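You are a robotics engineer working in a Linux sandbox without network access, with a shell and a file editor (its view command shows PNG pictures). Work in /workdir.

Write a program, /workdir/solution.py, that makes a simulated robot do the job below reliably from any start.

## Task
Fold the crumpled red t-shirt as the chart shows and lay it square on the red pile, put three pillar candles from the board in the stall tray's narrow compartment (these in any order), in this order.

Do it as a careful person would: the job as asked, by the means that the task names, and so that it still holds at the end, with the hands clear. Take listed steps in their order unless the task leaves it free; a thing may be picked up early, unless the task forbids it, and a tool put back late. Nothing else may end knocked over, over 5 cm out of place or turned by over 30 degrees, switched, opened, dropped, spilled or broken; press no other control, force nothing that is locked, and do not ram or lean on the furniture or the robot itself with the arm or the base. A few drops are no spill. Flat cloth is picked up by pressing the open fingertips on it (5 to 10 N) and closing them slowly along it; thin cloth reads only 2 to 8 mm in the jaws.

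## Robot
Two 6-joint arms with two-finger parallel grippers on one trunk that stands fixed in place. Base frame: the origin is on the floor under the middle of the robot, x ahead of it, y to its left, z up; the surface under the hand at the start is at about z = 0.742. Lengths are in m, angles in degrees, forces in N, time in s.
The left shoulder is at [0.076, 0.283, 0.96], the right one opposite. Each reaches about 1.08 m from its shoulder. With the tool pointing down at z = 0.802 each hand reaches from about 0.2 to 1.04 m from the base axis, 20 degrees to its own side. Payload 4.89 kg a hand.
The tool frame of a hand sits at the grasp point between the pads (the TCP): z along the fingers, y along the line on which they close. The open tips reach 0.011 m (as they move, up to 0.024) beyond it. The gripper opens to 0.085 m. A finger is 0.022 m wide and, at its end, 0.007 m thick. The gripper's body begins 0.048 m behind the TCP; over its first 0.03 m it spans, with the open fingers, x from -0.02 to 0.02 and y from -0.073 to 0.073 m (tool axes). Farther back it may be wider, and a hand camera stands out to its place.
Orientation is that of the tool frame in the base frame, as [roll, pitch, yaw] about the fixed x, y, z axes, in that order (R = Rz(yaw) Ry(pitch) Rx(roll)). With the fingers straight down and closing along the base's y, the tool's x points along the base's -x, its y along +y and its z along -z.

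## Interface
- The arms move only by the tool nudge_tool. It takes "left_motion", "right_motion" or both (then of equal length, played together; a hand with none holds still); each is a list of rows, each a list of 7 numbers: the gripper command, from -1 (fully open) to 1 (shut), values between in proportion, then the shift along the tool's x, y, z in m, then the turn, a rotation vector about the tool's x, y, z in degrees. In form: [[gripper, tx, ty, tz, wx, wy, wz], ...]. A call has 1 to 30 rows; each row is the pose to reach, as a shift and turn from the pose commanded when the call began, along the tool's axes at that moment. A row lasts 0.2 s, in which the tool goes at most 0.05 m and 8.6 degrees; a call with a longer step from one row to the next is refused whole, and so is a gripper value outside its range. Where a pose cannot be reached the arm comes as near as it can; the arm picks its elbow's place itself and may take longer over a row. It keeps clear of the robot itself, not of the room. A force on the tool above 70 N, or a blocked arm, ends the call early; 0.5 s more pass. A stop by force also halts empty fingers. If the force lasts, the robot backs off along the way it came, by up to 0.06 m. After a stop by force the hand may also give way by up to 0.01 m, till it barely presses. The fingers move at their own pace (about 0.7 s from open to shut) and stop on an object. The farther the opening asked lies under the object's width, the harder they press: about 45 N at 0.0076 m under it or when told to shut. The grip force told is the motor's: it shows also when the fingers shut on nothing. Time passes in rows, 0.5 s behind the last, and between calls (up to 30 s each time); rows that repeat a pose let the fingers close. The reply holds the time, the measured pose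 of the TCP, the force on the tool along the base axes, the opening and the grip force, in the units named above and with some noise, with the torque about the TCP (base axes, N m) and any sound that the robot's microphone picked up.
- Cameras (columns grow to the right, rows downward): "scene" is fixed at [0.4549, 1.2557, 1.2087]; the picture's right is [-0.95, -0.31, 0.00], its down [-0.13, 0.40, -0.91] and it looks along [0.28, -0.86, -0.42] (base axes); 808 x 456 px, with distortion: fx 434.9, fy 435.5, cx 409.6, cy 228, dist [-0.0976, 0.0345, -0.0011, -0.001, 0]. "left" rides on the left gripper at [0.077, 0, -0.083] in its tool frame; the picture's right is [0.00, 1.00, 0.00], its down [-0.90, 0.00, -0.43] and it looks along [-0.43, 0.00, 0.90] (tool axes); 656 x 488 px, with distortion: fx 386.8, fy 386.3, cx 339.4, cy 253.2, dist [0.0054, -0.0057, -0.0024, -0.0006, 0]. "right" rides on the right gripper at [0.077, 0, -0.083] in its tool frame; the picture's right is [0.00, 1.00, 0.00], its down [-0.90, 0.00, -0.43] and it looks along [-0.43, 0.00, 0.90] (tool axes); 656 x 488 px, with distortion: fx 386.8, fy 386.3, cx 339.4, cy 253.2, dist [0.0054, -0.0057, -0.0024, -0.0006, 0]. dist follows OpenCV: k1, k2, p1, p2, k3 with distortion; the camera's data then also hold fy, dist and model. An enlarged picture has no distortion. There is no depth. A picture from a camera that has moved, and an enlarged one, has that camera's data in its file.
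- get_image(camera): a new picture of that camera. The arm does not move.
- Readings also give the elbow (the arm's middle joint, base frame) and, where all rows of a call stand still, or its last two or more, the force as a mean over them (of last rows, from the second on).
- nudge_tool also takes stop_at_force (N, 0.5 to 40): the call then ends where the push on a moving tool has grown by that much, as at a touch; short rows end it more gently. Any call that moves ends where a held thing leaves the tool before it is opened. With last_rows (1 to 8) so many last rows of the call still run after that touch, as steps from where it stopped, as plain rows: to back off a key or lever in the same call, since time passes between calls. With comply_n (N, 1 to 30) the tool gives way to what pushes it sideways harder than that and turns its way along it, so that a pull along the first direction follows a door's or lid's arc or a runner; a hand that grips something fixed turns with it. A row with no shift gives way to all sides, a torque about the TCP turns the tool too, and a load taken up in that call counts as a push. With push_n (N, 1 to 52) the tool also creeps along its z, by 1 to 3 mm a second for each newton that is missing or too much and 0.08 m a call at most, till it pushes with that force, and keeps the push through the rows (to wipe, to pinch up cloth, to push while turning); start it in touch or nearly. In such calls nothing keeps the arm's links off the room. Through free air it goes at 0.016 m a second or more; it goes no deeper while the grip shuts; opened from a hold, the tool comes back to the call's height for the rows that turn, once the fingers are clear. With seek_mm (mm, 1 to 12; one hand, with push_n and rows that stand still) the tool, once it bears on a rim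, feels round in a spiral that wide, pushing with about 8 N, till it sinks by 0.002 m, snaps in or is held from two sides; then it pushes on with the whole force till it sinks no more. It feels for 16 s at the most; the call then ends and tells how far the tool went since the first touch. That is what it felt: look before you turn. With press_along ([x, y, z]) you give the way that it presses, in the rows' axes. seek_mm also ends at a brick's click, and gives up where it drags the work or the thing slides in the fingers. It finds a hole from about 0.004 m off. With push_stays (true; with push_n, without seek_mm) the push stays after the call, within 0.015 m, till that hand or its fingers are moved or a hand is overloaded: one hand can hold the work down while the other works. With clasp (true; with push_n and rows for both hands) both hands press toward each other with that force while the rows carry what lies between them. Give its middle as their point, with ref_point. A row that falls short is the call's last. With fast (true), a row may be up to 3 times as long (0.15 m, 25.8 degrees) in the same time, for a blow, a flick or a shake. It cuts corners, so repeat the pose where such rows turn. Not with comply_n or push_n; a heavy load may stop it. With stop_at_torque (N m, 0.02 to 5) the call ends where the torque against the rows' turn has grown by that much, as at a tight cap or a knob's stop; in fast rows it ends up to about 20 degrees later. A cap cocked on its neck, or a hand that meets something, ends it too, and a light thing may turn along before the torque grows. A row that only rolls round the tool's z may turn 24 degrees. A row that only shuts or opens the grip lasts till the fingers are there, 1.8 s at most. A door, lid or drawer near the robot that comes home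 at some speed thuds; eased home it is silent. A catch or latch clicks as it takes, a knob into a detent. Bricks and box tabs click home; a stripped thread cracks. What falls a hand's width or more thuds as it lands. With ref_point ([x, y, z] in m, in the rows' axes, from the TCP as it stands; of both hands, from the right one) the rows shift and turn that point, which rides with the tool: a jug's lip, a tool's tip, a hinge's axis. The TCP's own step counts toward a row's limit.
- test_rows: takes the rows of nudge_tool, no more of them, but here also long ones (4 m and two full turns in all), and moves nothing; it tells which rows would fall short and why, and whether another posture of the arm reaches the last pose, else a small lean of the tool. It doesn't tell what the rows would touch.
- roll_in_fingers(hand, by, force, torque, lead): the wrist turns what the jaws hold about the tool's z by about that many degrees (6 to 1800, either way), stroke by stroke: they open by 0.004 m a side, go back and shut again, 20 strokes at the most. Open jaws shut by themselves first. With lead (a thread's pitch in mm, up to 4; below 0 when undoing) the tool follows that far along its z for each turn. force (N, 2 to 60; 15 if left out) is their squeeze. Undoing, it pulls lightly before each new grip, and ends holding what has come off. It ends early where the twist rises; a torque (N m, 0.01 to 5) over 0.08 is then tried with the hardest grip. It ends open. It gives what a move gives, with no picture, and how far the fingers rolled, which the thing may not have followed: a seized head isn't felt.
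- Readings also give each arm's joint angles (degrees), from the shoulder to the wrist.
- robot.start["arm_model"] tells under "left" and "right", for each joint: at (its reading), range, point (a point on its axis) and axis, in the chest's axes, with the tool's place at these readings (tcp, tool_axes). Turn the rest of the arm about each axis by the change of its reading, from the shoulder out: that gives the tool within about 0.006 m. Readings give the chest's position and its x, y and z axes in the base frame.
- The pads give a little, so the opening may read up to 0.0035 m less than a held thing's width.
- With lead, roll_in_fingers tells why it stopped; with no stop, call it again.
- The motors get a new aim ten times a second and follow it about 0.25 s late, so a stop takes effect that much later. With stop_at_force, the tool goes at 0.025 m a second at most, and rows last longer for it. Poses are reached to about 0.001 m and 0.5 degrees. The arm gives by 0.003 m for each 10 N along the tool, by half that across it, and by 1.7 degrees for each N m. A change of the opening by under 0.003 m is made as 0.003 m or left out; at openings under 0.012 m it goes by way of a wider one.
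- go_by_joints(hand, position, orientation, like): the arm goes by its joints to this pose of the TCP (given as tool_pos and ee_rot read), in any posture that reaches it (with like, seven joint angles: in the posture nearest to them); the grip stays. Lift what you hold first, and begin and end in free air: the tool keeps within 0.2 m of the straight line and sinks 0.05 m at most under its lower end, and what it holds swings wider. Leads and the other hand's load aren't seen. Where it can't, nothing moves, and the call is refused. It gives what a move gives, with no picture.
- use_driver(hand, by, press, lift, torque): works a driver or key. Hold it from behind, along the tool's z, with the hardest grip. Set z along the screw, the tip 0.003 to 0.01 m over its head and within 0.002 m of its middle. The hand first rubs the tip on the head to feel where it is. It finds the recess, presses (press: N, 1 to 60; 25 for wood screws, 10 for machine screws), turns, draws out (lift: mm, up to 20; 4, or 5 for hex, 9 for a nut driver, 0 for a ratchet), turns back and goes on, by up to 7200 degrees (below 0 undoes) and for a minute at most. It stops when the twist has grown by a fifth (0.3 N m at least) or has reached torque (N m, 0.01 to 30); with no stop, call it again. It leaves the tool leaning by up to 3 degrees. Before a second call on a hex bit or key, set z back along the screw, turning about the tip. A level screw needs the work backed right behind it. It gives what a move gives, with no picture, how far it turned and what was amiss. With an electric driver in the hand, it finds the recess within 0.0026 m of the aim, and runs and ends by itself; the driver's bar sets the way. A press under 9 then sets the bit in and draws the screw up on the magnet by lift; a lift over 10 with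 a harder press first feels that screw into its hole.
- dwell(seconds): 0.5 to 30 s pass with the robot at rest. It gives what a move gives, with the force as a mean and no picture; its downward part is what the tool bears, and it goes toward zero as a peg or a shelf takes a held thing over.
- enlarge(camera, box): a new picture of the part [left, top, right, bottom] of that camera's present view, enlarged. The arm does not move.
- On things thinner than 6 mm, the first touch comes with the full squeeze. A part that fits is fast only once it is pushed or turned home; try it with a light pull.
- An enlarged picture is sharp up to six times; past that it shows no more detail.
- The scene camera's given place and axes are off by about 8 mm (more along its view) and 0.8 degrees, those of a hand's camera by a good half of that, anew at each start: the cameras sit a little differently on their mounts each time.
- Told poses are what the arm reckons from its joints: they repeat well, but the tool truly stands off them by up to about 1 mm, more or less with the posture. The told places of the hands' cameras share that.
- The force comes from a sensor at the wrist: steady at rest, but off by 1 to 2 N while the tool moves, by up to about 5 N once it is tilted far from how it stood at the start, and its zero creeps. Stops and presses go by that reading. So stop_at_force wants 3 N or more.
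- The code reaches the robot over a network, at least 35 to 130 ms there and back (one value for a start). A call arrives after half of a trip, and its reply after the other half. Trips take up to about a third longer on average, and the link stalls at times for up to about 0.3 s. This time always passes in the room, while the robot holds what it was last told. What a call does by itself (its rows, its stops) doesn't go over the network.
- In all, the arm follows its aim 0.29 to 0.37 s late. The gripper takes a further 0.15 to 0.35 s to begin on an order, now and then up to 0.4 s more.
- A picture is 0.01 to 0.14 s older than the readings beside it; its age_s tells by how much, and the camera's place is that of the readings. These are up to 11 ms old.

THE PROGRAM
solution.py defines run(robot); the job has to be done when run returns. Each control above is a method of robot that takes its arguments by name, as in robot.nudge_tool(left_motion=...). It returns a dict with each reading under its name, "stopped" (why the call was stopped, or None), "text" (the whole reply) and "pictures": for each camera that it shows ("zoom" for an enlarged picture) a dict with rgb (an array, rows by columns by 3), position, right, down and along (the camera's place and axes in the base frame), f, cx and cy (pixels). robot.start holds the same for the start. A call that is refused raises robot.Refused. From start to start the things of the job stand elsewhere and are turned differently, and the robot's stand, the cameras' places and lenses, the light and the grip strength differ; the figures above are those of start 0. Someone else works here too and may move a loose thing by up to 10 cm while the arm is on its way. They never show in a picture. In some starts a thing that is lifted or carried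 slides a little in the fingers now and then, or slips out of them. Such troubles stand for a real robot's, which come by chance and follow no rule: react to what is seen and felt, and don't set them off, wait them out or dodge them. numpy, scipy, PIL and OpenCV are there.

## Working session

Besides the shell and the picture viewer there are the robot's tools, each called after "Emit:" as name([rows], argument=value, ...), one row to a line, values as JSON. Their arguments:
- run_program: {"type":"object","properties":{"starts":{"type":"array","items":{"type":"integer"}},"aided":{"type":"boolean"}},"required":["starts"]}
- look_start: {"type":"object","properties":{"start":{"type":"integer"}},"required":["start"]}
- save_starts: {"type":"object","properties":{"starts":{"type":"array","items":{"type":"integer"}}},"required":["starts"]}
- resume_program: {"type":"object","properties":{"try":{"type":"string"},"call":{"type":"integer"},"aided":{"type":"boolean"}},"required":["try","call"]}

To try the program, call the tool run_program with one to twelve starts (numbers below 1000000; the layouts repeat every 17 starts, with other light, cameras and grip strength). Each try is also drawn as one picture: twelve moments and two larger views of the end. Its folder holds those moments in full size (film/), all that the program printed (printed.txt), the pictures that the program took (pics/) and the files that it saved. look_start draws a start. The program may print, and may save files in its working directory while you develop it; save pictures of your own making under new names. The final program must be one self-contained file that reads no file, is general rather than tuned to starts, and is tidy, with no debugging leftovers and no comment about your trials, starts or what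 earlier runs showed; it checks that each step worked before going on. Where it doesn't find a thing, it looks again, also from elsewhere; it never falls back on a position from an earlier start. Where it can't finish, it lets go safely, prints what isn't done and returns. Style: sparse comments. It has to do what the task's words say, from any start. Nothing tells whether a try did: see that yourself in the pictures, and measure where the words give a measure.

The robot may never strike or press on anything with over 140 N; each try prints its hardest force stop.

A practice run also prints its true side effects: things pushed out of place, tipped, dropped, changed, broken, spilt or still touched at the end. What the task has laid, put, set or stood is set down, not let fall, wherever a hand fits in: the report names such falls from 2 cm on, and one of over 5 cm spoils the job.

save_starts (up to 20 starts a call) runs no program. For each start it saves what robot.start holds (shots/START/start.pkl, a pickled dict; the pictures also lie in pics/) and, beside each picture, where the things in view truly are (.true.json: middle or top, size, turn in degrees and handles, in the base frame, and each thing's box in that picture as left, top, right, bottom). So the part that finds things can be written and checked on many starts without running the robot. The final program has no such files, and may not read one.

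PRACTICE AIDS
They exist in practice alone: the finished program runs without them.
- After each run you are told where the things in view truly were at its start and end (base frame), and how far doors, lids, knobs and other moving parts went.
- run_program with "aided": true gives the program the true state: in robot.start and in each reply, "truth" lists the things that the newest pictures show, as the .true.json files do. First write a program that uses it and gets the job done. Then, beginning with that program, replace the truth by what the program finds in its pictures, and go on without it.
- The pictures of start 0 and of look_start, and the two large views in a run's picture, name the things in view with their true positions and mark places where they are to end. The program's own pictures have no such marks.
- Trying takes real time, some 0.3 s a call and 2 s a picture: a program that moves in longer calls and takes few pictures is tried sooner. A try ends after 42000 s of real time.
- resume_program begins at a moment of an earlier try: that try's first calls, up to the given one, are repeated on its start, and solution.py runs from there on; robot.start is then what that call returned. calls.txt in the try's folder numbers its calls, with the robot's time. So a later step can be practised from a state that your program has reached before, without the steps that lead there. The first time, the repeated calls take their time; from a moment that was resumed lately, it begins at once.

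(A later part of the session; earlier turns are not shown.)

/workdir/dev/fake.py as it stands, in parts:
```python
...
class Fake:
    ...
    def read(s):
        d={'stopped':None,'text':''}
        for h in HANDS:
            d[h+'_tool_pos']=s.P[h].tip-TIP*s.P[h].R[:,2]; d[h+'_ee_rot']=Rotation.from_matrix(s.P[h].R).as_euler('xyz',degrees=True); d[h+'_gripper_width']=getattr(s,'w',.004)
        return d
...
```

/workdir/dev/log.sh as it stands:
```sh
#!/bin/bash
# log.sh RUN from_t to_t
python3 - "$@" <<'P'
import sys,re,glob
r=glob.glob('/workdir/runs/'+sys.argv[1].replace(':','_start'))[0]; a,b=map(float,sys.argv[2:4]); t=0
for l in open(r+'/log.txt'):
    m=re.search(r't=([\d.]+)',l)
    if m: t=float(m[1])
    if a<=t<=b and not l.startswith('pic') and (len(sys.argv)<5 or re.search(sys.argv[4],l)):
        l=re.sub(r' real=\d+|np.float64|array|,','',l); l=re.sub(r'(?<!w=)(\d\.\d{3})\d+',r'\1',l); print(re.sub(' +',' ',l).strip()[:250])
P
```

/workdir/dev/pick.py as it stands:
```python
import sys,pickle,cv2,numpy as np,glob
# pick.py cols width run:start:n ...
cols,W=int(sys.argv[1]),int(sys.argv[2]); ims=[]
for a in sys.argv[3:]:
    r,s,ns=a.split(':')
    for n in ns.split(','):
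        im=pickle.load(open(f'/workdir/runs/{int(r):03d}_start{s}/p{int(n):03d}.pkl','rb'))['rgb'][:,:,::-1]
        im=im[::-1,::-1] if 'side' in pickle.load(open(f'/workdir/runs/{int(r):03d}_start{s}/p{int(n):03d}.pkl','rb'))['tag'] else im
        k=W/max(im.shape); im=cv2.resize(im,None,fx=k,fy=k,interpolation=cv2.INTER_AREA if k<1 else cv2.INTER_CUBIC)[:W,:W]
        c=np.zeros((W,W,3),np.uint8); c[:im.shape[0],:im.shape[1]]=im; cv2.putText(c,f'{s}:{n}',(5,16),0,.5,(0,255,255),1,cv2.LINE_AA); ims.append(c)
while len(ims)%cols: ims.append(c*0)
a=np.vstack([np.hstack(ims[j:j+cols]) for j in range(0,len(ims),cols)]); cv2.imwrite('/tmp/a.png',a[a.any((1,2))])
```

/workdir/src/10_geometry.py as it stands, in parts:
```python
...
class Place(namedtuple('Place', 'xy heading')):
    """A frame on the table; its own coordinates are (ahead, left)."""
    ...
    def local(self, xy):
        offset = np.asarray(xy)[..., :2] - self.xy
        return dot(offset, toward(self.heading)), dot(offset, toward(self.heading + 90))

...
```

View /tmp/a.png

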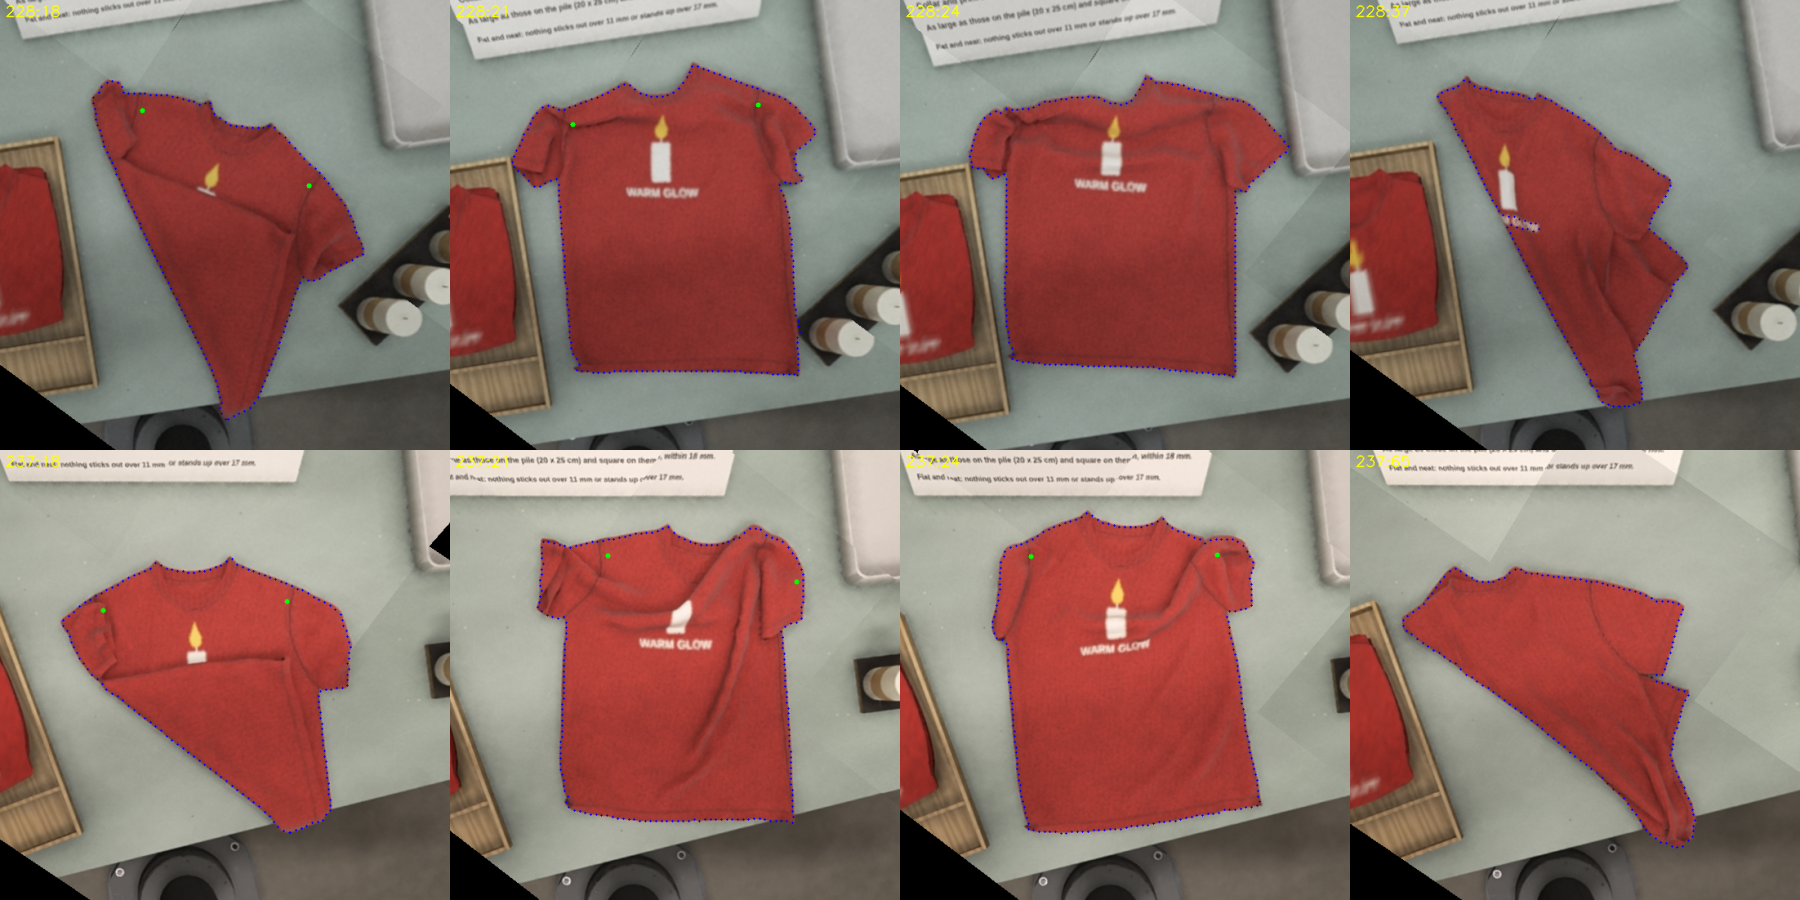

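```bash
cd /workdir && cat > dev/lays.py <<'E'
import glob,re,sys,numpy as np
kind=sys.argv[1]
for d in sorted(sum((glob.glob(f'/workdir/runs/{p}_*') for p in sys.argv[2:]),[])):
    L=open(d+'/log.txt').read().split('\n'); out=[]; cur=None; t=0
    for l in L:
        m=re.search(r't=([\d.]+)',l); dt=float(m[1])-t if m else 0; t+=dt
        if l.startswith(('STEP','NOTE')):
            if cur is not None: cur.append('>'+l.split()[1][:3]+('H' if 'True' in l else ''))
            cur=None
            if l.startswith('STEP '+kind): cur=['H'] if 'True' in l else []; out.append(cur); once=1
        elif cur is not None:
            w=[1e3*float(x) for x in re.findall(r'w=([\d.]+)',l)]
            if 'pinch]' in l and max(w)<12: cur.append('/'.join('%.1f'%x for x in w)+'(%.0fs)'%dt)
            if 'follow]' in l and once: cur.append('/'.join('%.1f'%x for x in w)); once=0
    print(d[14:].replace('start',''),' | '.join(' '.join(c) for c in out))
E
python3 dev/lays.py lay_out '07[013]'; python3 dev/lays.py tuck '07[3]'
```

```text
070_208 30.0/30.0 2.3/4.0(6s) >tuc
070_214 30.4/30.4 2.3/3.2(2s) >tuc
070_215 29.7/30.4 2.3/3.7(6s) >tuc
070_217 30.5/30.0 4.5/4.5(6s) >tuc | 30.0/30.5 3.5/2.5(2s) >unf | 30.0/29.5 4.0/4.0(6s) >tuc
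071_204 30.4/30.0 4.0/4.0(6s) >unf | 30.0/30.0 4.8/4.4(6s) >tuc | >unf | 30.4/29.6 4.4/3.2(6s) >unf | 29.6/30.4 2.0/3.2(2s) 3.6(3s) >unf
071_209 30.4/30.0 4.0/3.6(6s) >unf | 30.0/30.0 3.6/2.3(2s) >unf
071_210 30.1/29.5 2.3/4.0(6s) >tuc | 29.5/30.1 2.3/4.0(6s) >unf | 30.1/30.1 4.0/3.6(6s) >unf
071_212 30.0/30.4 4.4/4.0(6s) >unf | 30.0/29.6 3.2/3.6(6s) >tucH | 30.4/30.0 4.0/4.4(6s) >tuc
071_216 30.4/30.4 3.2/3.2(6s) >tuc
071_218 30.4/30.4 3.2/4.0(6s) >tuc
071_219 30.4/29.9 4.4/3.9(6s) >tucH | 30.4/29.9 3.2/3.9(6s) >tuc
071_220 30.4/30.1 3.7/4.3(6s) >lay | 30.1/30.4 3.7/4.0(2s) >lay | 30.4/30.1 5.3/4.7(6s) >unf | 30.1/30.1 4.0/4.7(6s) >tuc
073_221 30.3/30.3 3.7/4.1(6s) >unf | 30.3/30.0 3.3/4.4(6s) >tucH | 30.0/30.3 3.0/3.7(6s) >tuc | 30.0/29.6 4.1/3.0(2s) >tucH
073_222 30.0/30.4 3.6/4.3(6s) >tuc
073_223 30.4/30.0 4.0/3.6(6s) >tuc | 30.0/30.4 4.0/4.4(6s) >tuc
073_224 30.0/30.0 3.3/4.0(6s) >tuc
073_226 30.4/29.5 1.9/4.0(6s) 4.0(6s) >tuc | 29.5/30.4 3.6/4.0(2s) >unf | 30.0/30.4 2.4/3.6(6s) >tuc | 30.4/30.0 4.0/4.3(6s) >unf
073_227 30.3/29.6 2.2/4.1(6s) >tuc
073_228 29.7/29.7 2.8/3.9(6s) >lay | 30.0/30.5 4.5/3.6(2s) >unf | 30.5/30.0 4.5/3.1(6s) >unf | 30.0/30.5 6.4/3.9(6s) >tucH
073_229 30.4/29.9 3.3/3.3(6s) >unf
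073_230 29.6/30.4 4.5/3.5(6s) >tucH | 29.6/30.4 1.9/3.5(6s) 2.9(6s) >tucH
073_236 30.4/30.0 4.4/3.6(6s) >tucH
073_237 30.4/29.9 3.2/3.6(6s) >lay | 29.9/30.4 4.1/3.6(6s) >tucH
073_246 30.0/30.5 3.6/4.8(6s) >unf | 30.0/30.5 3.1/3.9(6s) >tuc | 30.0/30.0 3.1/3.1(6s) >unf | 30.5/30.0 3.6/4.5(6s) >tuc
073_221 H 31.4/32.6 3.3/4.8(6s) >tucH | H >a | 31.4/32.6 3.7/3.3(6s) >tuc | 31.8/31.8 4.4/4.1(6s) >sta | H 32.6/31.8 4.1/4.1(6s) >tucH | H 32.6/31.8 3.7/4.4(3s) >tuc | 31.8/32.6 4.1/4.1(6s) >sta
073_222 31.6/32.3 3.6/3.6(6s) >tuc | 31.6/32.3 2.8/2.8(2s) >sta
073_223 32.4/32.4 2.0/4.8(6s) 4.4(6s) >tuc | 32.4/32.4 4.4/4.8(6s) >sta | 31.6/31.6 5.2/3.6(6s) >tuc | 32.0/32.4 4.8/4.8(6s) >sta
073_224 32.3/32.3 5.9/4.0(6s) >tuc | 31.7/32.3 3.3/5.3(6s) >sta
073_226 31.6/32.4 4.0/5.6(6s) >tuc | 31.6/31.6 4.8/3.6(6s) >sta | 32.4/31.6 4.3/3.2(6s) >tuc | 32.4/32.4 3.6/4.0(6s) >sta
073_227 31.4/31.4 4.1/4.4(6s) >tuc | 31.4/32.6 4.4/4.4(6s) >sta
073_228 H 31.6/31.6 4.5/5.3(6s) >tuc | 31.6/31.9 5.3/3.6(6s) >sta
073_229 
073_230 H 32.3/31.7 3.2/4.8(6s) >tuc | 31.7/31.7 3.5/3.5(6s) >sta | H 32.0/32.3 3.5/3.5(6s) >tuc | 31.7/32.3 2.9/4.5(6s) >sta
073_236 H 31.9/31.5 3.6/5.3(6s) >tuc | 31.9/31.5 4.4/3.2(6s) >sta
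073_237 H 31.6/32.0 3.6/4.1(6s) >tucH | H 32.5/32.0 3.2/3.6(6s) >tuc | 32.0/32.0 3.2/2.7(2s) >sta
073_246 31.6/32.5 3.6/3.6(6s) >tuc | 31.9/31.6 4.5/3.6(6s) >sta | 32.5/31.6 3.1/3.9(6s) >tuc | 31.6/31.9 3.9/3.6(6s) >sta
```

```bash
cd /workdir && dev/log.sh 073:229 226 330 | sed -E 's/F=\[[^]]*\]//g' | cut -c1-170 | grep -v collar; dev/log.sh 073:221 322 352 | cut -c1-420 | grep -v '^flat\|^print'; grep -A0 't=350' runs/073_start221/log.txt | cut -c200-700; python3 dev/pick.py 5 360 73:229:27,29,34,40,47
```

```text
[see_cloth/overlook/travel] t=226.2 l: p=[0.690 0.497 1.252]  w=0.0851 r: p=[0.370 -0.480 1.173]  w=0.0851
STEP unfurl call 76 t=226.2
route l: yaw 65 leans [0 0 0 10 10 10 10]
[trail/pinch/travel] t=231.1 l: p=[0.548 0.249 0.831]  w=0.04 r: p=[0.369 -0.48 1.174]  w=0.0405
[unfurl/trail/pinch] t=234.6 l: p=[0.548 0.249 0.773]  w=0.04 stopped in row 13 (left hand): the force on the tool changed by as much as was asked; the commanded pose now
[unfurl/trail/pinch] t=236.0 l: p=[0.547 0.249 0.773]  w=0.04
[unfurl/trail/pinch] t=238.1 l: p=[0.547 0.249 0.775]  w=0.0068
[unfurl/trail/follow] t=243.3 l: p=[0.419 0.234 1.449]  w=0.0064
[unfurl/trail/follow] t=249.2 l: p=[0.654 0.630 1.123]  w=0.0064
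[take_far_end/overlook/travel] t=253.9 r: p=[0.477 0.323 1.070]  w=0.0851
[take_far_end/overlook/travel] t=255.3 r: p=[0.508 0.371 1.048]  w=0.0851
NOTE the arms found no way ['place_shirt' 'fold_sides' 'spread' 'traced' 'unfurl' 'take_far_end' 'route' 'best_route' 'best_route'] t=255.3
route l: yaw 2 leans [22 10 10 10 10]
[let_go/lay_aside/travel] t=261.0 l: p=[0.649 0.627 1.450]  w=0.0059 r: p=[0.366 -0.479 1.170]  w=0.0851
[let_go/lay_aside/follow] t=267.7 l: p=[0.530 0.499 0.864]  w=0.0059
[let_go/lay_aside/follow] t=268.9 l: p=[0.531 0.556 0.812]  w=0.0059
[let_go/let_go] t=270.9 l: p=[0.530 0.557 0.932]  w=0.0312
[see_cloth/overlook/travel] t=288.8 l: p=[0.446 0.409 1.249]  w=0.0851 r: p=[0.370 -0.480 1.173]  w=0.0851
[see_cloth/overlook/travel] t=290.9 l: p=[0.681 0.402 1.251]  w=0.0851 r: p=[0.370 -0.480 1.174]  w=0.0851
STEP unfurl call 94 t=290.9
route l: yaw -218 leans [0 0 0 14 14 14 14]
[trail/pinch/travel] t=296.4 l: p=[0.540 0.579 0.832]  w=0.0405 r: p=[0.370 -0.479 1.174]  w=0.04
[unfurl/trail/pinch] t=300.0 l: p=[0.54 0.579 0.772]  w=0.0405 stopped in row 13 (left hand): the force on the tool changed by as much as was asked; the commanded pose no
[unfurl/trail/pinch] t=301.3 l: p=[0.54 0.579 0.772]  w=0.0405
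[unfurl/trail/pinch] t=303.1 l: p=[0.539 0.579 0.774]  w=0.0064
[unfurl/trail/follow] t=309.8 l: p=[0.536 0.579 1.388]  w=0.0053
[unfurl/trail/follow] t=313.2 l: p=[0.589 0.231 1.45]  w=0.0048
[unfurl/trail/follow] t=319.1 l: p=[0.575 0.693 1.124]  w=0.0048
[take_far_end/overlook/travel] t=323.8 r: p=[0.53 0.318 1.064]  w=0.0851
NOTE the shirt was not found ['place_shirt' 'fold_sides' 'spread' 'traced' 'unfurl' 'take_far_end' '_cloth' '__init__'] t=323.8
route l: yaw 0 leans [20 10 10 10 10]
[let_go/lay_aside/travel] t=329.1 l: p=[0.574 0.691 1.450]  w=0.0048 r: p=[0.370 -0.479 1.171]  w=0.0851
[see_cloth/overlook/travel] t=322.7 l: p=[0.768 0.321 1.241] F=[-0.7 -0.2 0.1] w=0.0851 r: p=[0.369 -0.479 1.175] F=[0.0 0.4 -0.7] w=0.0851
collar 16.9 None
STEP tuck call 100 t=322.7 1 True Place(xy=([0.97 0.33]) heading=(2.130))
route l: yaw 2 leans [0 0 32 41 20 10 10 10 10 10 10 10] r: yaw -3 leans [61 30 10 10 10 10 20 20 20 20 20 30]
[tuck/pinch/travel] t=349.8 l: p=[0.906 0.415 0.837] F=[-0.6 -0.9 0.5] w=0.0318 r: p=[0.524 0.385 0.83] F=[-3.3 3.0 -2.6] w=0.0314 right hand out of reach approached as far as the arm can: row 27 (row 27: the arm would meet the robot's body; short by
[tuck/pinch/travel] t=350.9
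NOTE a pose was not reached ['place_shirt' 'fold_sides' 'traced' 'tuck' 'pinch' 'travel' 'move'] t=350.9
```

View /tmp/a.png

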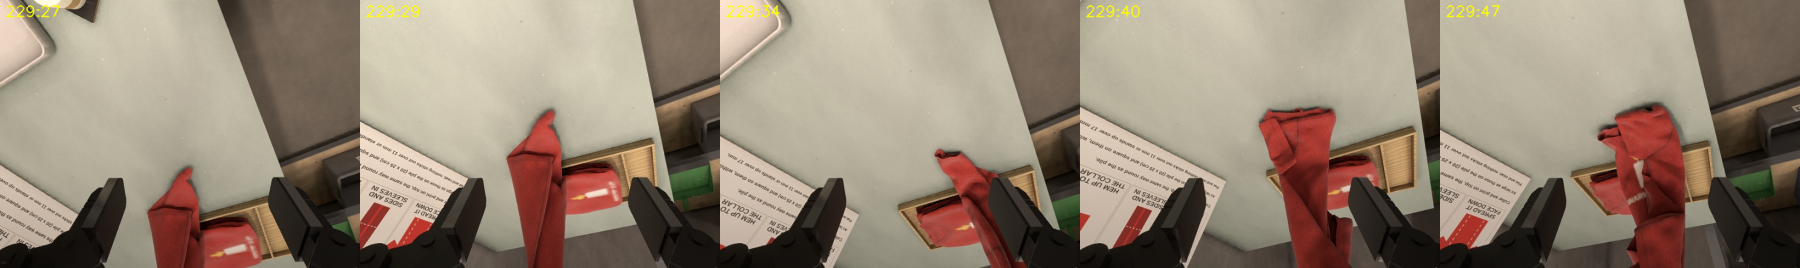

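```bash
cd /workdir && cat > /tmp/p.py <<'E'
exec(open('/workdir/dev/load.py').read())
import glob
for d in sorted(glob.glob('/workdir/runs/'+sys.argv[1])):
  print(d[-8:],end=' '); last=None
  for f in sorted(glob.glob(d+'/p[0-9]*.pkl')):
    p=pickle.load(open(f,'rb')); T=p.get('truth') or []
    tr=[t for t in T if t['name']=='stall tray']; pl=sorted([t for t in T if t['name']=='folded red t-shirt'],key=lambda t:-t['middle'][2])
    if tr and len(pl)==2:
        P=Place(np.array(tr[0]['middle'][:2]),tr[0]['turn']+90 if 'turn' in tr[0] else print(tr[0])); o=np.round([1e3*np.array(P.local(np.array(t['middle']))) for t in pl]).astype(int)
        if last is None or abs(o-last).max()>2: print('#'+f[-7:-4],p['tag'][:9],o.tolist(),end=' '); last=o
  print()
E
python3 /tmp/p.py '073_*' 2>&1 | tail -20 | cut -c1-400
```

```text
start221 Traceback (most recent call last):
  File "/tmp/p.py", line 7, in <module>
    tr=[t for t in T if t['name']=='stall tray']; pl=sorted([t for t in T if t['name']=='folded red t-shirt'],key=lambda t:-t['middle'][2])
                                                     ~~~~~~^^^^^^^^^^^^^^^^^^^^^^^^^^^^^^^^^^^^^^^^^^^^^^^^^^^^^^^^^^^^^^^^^^^^^^^^^^^^^^^^
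  File "/tmp/p.py", line 7, in <lambda>
    tr=[t for t in T if t['name']=='stall tray']; pl=sorted([t for t in T if t['name']=='folded red t-shirt'],key=lambda t:-t['middle'][2])
                                                                                                                            ~^^^^^^^^^^
KeyError: 'middle'
```

```bash
cd /workdir && python3 -c "
import pickle
p=pickle.load(open('runs/073_start226/p031.pkl','rb'))
for t in p['truth']:
    if 'fold' in t['name'] or t['name']=='stall tray': print(t)"
```

```text
{'name': 'folded red t-shirt', 'centre': [0.891, 0.258, 0.774], 'size': [0.215, 0.244, 0.021], 'yaw': -136.0, 'tilt': 0, 'foot_top_z': [0.763, 0.784]}
{'name': 'stall tray', 'centre': [0.87, 0.281, 0.748], 'size': [0.244, 0.364, 0.022], 'yaw': -137.0, 'tilt': 0, 'foot_top_z': [0.737, 0.759]}
{'name': 'folded red t-shirt', 'centre': [0.894, 0.253, 0.753], 'size': [0.215, 0.244, 0.021], 'yaw': -138.0, 'tilt': 0, 'foot_top_z': [0.741, 0.765]}
```

```bash
cd /workdir && sed -i "s/'middle'/'centre'/g; s/'turn'/'yaw'/g" /tmp/p.py && python3 /tmp/p.py '073_*' 2>&1 | tail -20 | cut -c1-300; dev/log.sh 073:226 222 320 'STEP|release|packet|carry/follow'| sed -E 's/F=\[[^]]*\]//g'; python3 - <<'E'
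import pickle
for n in (28,29,30,31,32,35,38,79,80,81,84):
  p=pickle.load(open('/workdir/runs/073_start226/p%03d.pkl'%n,'rb'))
  print(n,p['tag'],[(t['centre'],t['yaw']) for t in p['truth'] if t['name']=='stall tray'],p['position'])
E
python3 dev/pick.py 4 450 73:226:30,32,79,81
```

```text
start221 #012 take_far_ [[32, 1], [41, 4]] #061 prepat [[30, 0], [37, 1]] 
start222 #031 prepat [[31, 0], [38, 2]] 
start223 #031 prepat [[31, -1], [37, 2]] 
start224 #031 prepat [[32, 0], [38, -1]] 
start226 #031 prepat [[31, 0], [37, -2]] #038 top_view/ [[27, -22], [36, -8]] #087 top_view/ [[24, -43], [36, -15]] 
start227 #035 prepat [[31, -1], [39, -6]] 
start228 #025 take_far_ [[31, -1], [39, 2]] 
start229 #012 take_far_ [[31, 0], [38, -3]] 
start230 #027 prepat [[32, -1], [42, 4]] #034 top_view/ [[31, 5], [41, 10]] 
start236 #012 take_far_ [[32, 0], [39, -6]] 
start237 #009 see_candl [[32, -1], [42, 6]] #037 prepat [[31, 0], [39, 3]] #056 take_far_ [[32, 0], [42, 6]] 
start246 #012 take_far_ [[31, -1], [38, -3]] 
STEP stack call 81 t=222.5 Place(xy=([ 0.915 -0.141]) heading=(-48.038))
STEP slide_tray call 83 t=225.5 Place(xy=([0.866 0.277]) heading=(-48.038))
[stack/slide_tray/release] t=238.3 l: p=[0.743 0.407 0.86]  w=0.0348
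STEP carry call 92 t=240.9 0.047 Place(xy=([0.756 0.036]) heading=(-48.038)) Place(xy=([0.886 0.259]) heading=(-48.048))
[stack/carry/follow] t=257.5 l: p=[0.797 0.077 1.107]  w=0.0065 r: p=[0.706 -0.006 1.105]  w=0.0053
[stack/carry/follow] t=261.1 l: p=[1.014 0.205 1.098]  w=0.006 r: p=[0.921 0.112 1.100]  w=0.0048
[stack/carry/follow] t=268.7 l: p=[0.906 0.327 0.920]  w=0.006 r: p=[0.813 0.235 0.916]  w=0.0048
[stack/carry/follow] t=272.2 l: p=[0.851 0.389 0.819]  w=0.006 r: p=[0.756 0.297 0.816]  w=0.0048
[stack/carry/release] t=275.0 l: p=[0.831 0.409 0.934]  w=0.0199 r: p=[0.736 0.319 0.931]  w=0.0199
STEP square_up call 101 t=275.0
film 34 packet
packet box [235 202] ext [249 210] at [ -5 -22] -0.2 out 11 print [-51 -4] -1 fault -5
packet true [(-111 -105) (95 -119) (105 85) (-118 62) (116 33) (124 -68) (41 9) (49 -72)] high 33
film 37 packet
packet box [235 200] ext [249 208] at [ -5 -20] 0.8 out 12 print [-52 -3] -1 fault -4
packet true [(-118 63) (-108 -105) (90 -109) (105 86) (116 33) (125 -64) (41 12) (50 -65)] high 43
packet patted [(-118 63) (-108 -105) (90 -109) (105 86) (116 33) (125 -64) (41 12) (50 -65)] high 43
STEP slide_tray call 113 t=318.3 Place(xy=([1.082 0.413]) heading=(-51.042))
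28 see_stall/overlook [] [0.8032 0.4144 1.2218]
29 see_stall/overlook [] [0.8028 0.4148 1.221 ]
30 see_stall/overlook [] [0.7242 0.3023 1.2782]
31 prepat [([0.87, 0.281, 0.748], -137.0)] [ 0.0633 -0.5068  1.1824]
32 see_stall/overlook [] [0.7237 0.3082 1.2778]
35 see_stall/overlook [] [0.723  0.3075 1.2764]
38 top_view/overlook [([0.87, 0.281, 0.748], -137.0)] [0.7587 0.2843 1.2204]
79 see_stall/overlook [] [0.7102 0.3045 1.2694]
80 prepat [([0.885, 0.278, 0.748], -139.0)] [ 0.0633 -0.5068  1.1824]
81 see_stall/overlook [] [0.7113 0.307  1.2694]
84 see_stall/overlook [] [0.7133 0.3074 1.2701]
```

View /tmp/a.png

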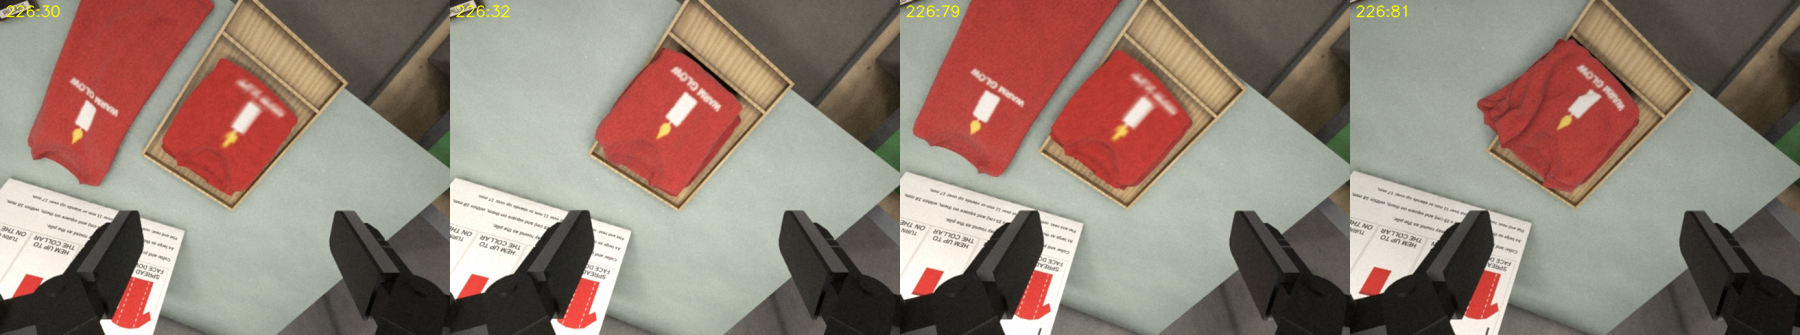

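```bash
cd /workdir && dev/log.sh 073:226 275 318 'route|square_up/(follow|travel)' | cut -c1-230; for d in runs/073_*; do echo -n "${d: -3} "; grep -A1 'STEP square_up' $d/log.txt | grep route; done; python3 dev/pick.py 6 300 73:226:31,34,37,80,83,86
```

```text
route l: yaw -140 leans [22 22 22 22 22 10 10 10 10 10 10 10 10 10] r: yaw 42 leans [20 20 20 20 20 30 30 30 30 30 30 30 30 30]
[square_up/square_up/travel] t=278.3 l: p=[1.028 0.306 0.874] F=[0.9 -1.0 -0.1] w=0.0499 r: p=[0.822 0.109 0.876] F=[0.1 0.9 -0.2] w=0.0499
[square_up/square_up/follow] t=285.9 l: p=[0.980 0.255 0.848] F=[0.1 -0.2 -0.2] w=0.0499 r: p=[0.873 0.153 0.845] F=[0.5 0.6 0.6] w=0.0499
[square_up/square_up/follow] t=292.6 l: p=[0.888 0.358 0.867] F=[0.5 -0.6 -0.1] w=0.0499 r: p=[0.781 0.256 0.864] F=[0.6 1.0 0.0] w=0.0499
[square_up/square_up/follow] t=295.5 l: p=[0.880 0.367 0.867] F=[0.1 -0.3 0.3] w=0.0499 r: p=[0.773 0.265 0.864] F=[0.1 0.8 -0.1] w=0.0499
route l: yaw -140 leans [22 22 22 22 22] r: yaw 42 leans [20 20 20 20 20]
[square_up/square_up/travel] t=306.4 l: p=[1.027 0.305 0.875] F=[0.7 -0.7 0.2] w=0.0499 r: p=[0.820 0.110 0.873] F=[-0.2 0.9 0.3] w=0.0499
[square_up/square_up/follow] t=312.2 l: p=[1.024 0.304 0.866] F=[0.9 -0.7 -0.4] w=0.0499 r: p=[0.825 0.114 0.865] F=[0.5 0.1 0.1] w=0.0499
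221   route l: yaw -125 leans [0, 0, 0, 0, 0, 0, 0, 0, 0, 0, 0, 0, 0, 0] r: yaw 55 leans [20, 20, 20, 20, 20, 30, 30, 30, 30, 30, 30, 30, 30, 30]
  route l: yaw -125 leans [0, 0, 0, 0, 0, 0, 0, 0, 0, 0, 0, 0, 0, 0] r: yaw 55 leans [20, 20, 20, 20, 20, 30, 30, 30, 30, 30, 30, 30, 30, 30]
222   route l: yaw -89 leans [0, 0, 0, 0, 0, 0, 0, 0, 0, 0, 0, 0, 0, 0] r: yaw -269 leans [10, 10, 10, 10, 10, 10, 10, 10, 10, 10, 10, 10, 10, 10]
223   route l: yaw -103 leans [0, 0, 0, 0, 0, 0, 0, 0, 0, 0, 0, 0, 0, 0] r: yaw 77 leans [10, 10, 10, 10, 10, 10, 10, 10, 10, 10, 10, 10, 10, 10]
  route l: yaw -103 leans [0, 0, 0, 0, 0, 0, 0, 0, 0, 0, 0, 0, 0, 0] r: yaw 77 leans [10, 10, 10, 10, 10, 10, 10, 10, 10, 10, 10, 10, 10, 10]
224   route l: yaw -94 leans [0, 0, 0, 0, 0, 0, 0, 0, 0, 0, 0, 0, 0, 0] r: yaw 86 leans [10, 10, 10, 10, 10, 10, 10, 10, 10, 10, 10, 10, 10, 10]
226   route l: yaw -140 leans [22, 22, 22, 22, 22, 10, 10, 10, 10, 10, 10, 10, 10, 10] r: yaw 42 leans [20, 20, 20, 20, 20, 30, 30, 30, 30, 30, 30, 30, 30, 30]
  route l: yaw -145 leans [22, 22, 22, 22, 22, 10, 10, 10, 10, 10, 10, 10, 10, 10] r: yaw 37 leans [20, 20, 20, 20, 20, 20, 20, 20, 20, 20, 20, 22, 22, 22]
227   route l: yaw -134 leans [0, 0, 0, 0, 0, 0, 0, 0, 0, 0, 0, 0, 0, 0] r: yaw 46 leans [20, 20, 20, 20, 20, 20, 20, 20, 20, 20, 20, 20, 20, 20]
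228   route l: yaw -83 leans [0, 0, 0, 0, 0, 0, 0, 0, 0, 0, 0, 0, 0, 0] r: yaw -263 leans [10, 10, 10, 10, 10, 10, 10, 10, 10, 10, 10, 10, 10, 10]
229 230   route l: yaw -101 leans [10, 10, 10, 10, 10, 10, 10, 10, 10, 10, 10, 10, 10, 10] r: yaw 77 leans [22, 22, 22, 22, 22, 22, 22, 22, 14, 14, 14, 14, 14, 14]
  route l: yaw -103 leans [0, 0, 0, 0, 0, 0, 0, 0, 0, 0, 0, 0, 0, 0] r: yaw 77 leans [10, 10, 10, 10, 10, 10, 10, 10, 10, 10, 10, 10, 10, 10]
236   route l: yaw -111 leans [10, 10, 10, 10, 10, 10, 10, 10, 10, 10, 10, 10, 10, 10] r: yaw 68 leans [14, 14, 14, 14, 14, 22, 22, 22, 14, 14, 14, 14, 14, 14]
237   route l: yaw -75 leans [0, 0, 0, 0, 0, 0, 0, 0, 0, 0, 0, 0, 0, 0] r: yaw -255 leans [10, 10, 10, 10, 10, 10, 10, 10, 10, 10, 10, 10, 10, 10]
246   route l: yaw -107 leans [0, 0, 0, 0, 0, 0, 0, 0, 0, 0, 0, 0, 0, 0] r: yaw 71 leans [22, 22, 22, 22, 22, 28, 28, 28, 22, 22, 22, 20, 20, 20]
  route l: yaw -107 leans [0, 0, 0, 0, 0, 0, 0, 0, 0, 0, 0, 0, 0, 0] r: yaw 71 leans [22, 22, 22, 22, 22, 28, 28, 28, 22, 22, 22, 20, 20, 20]
```

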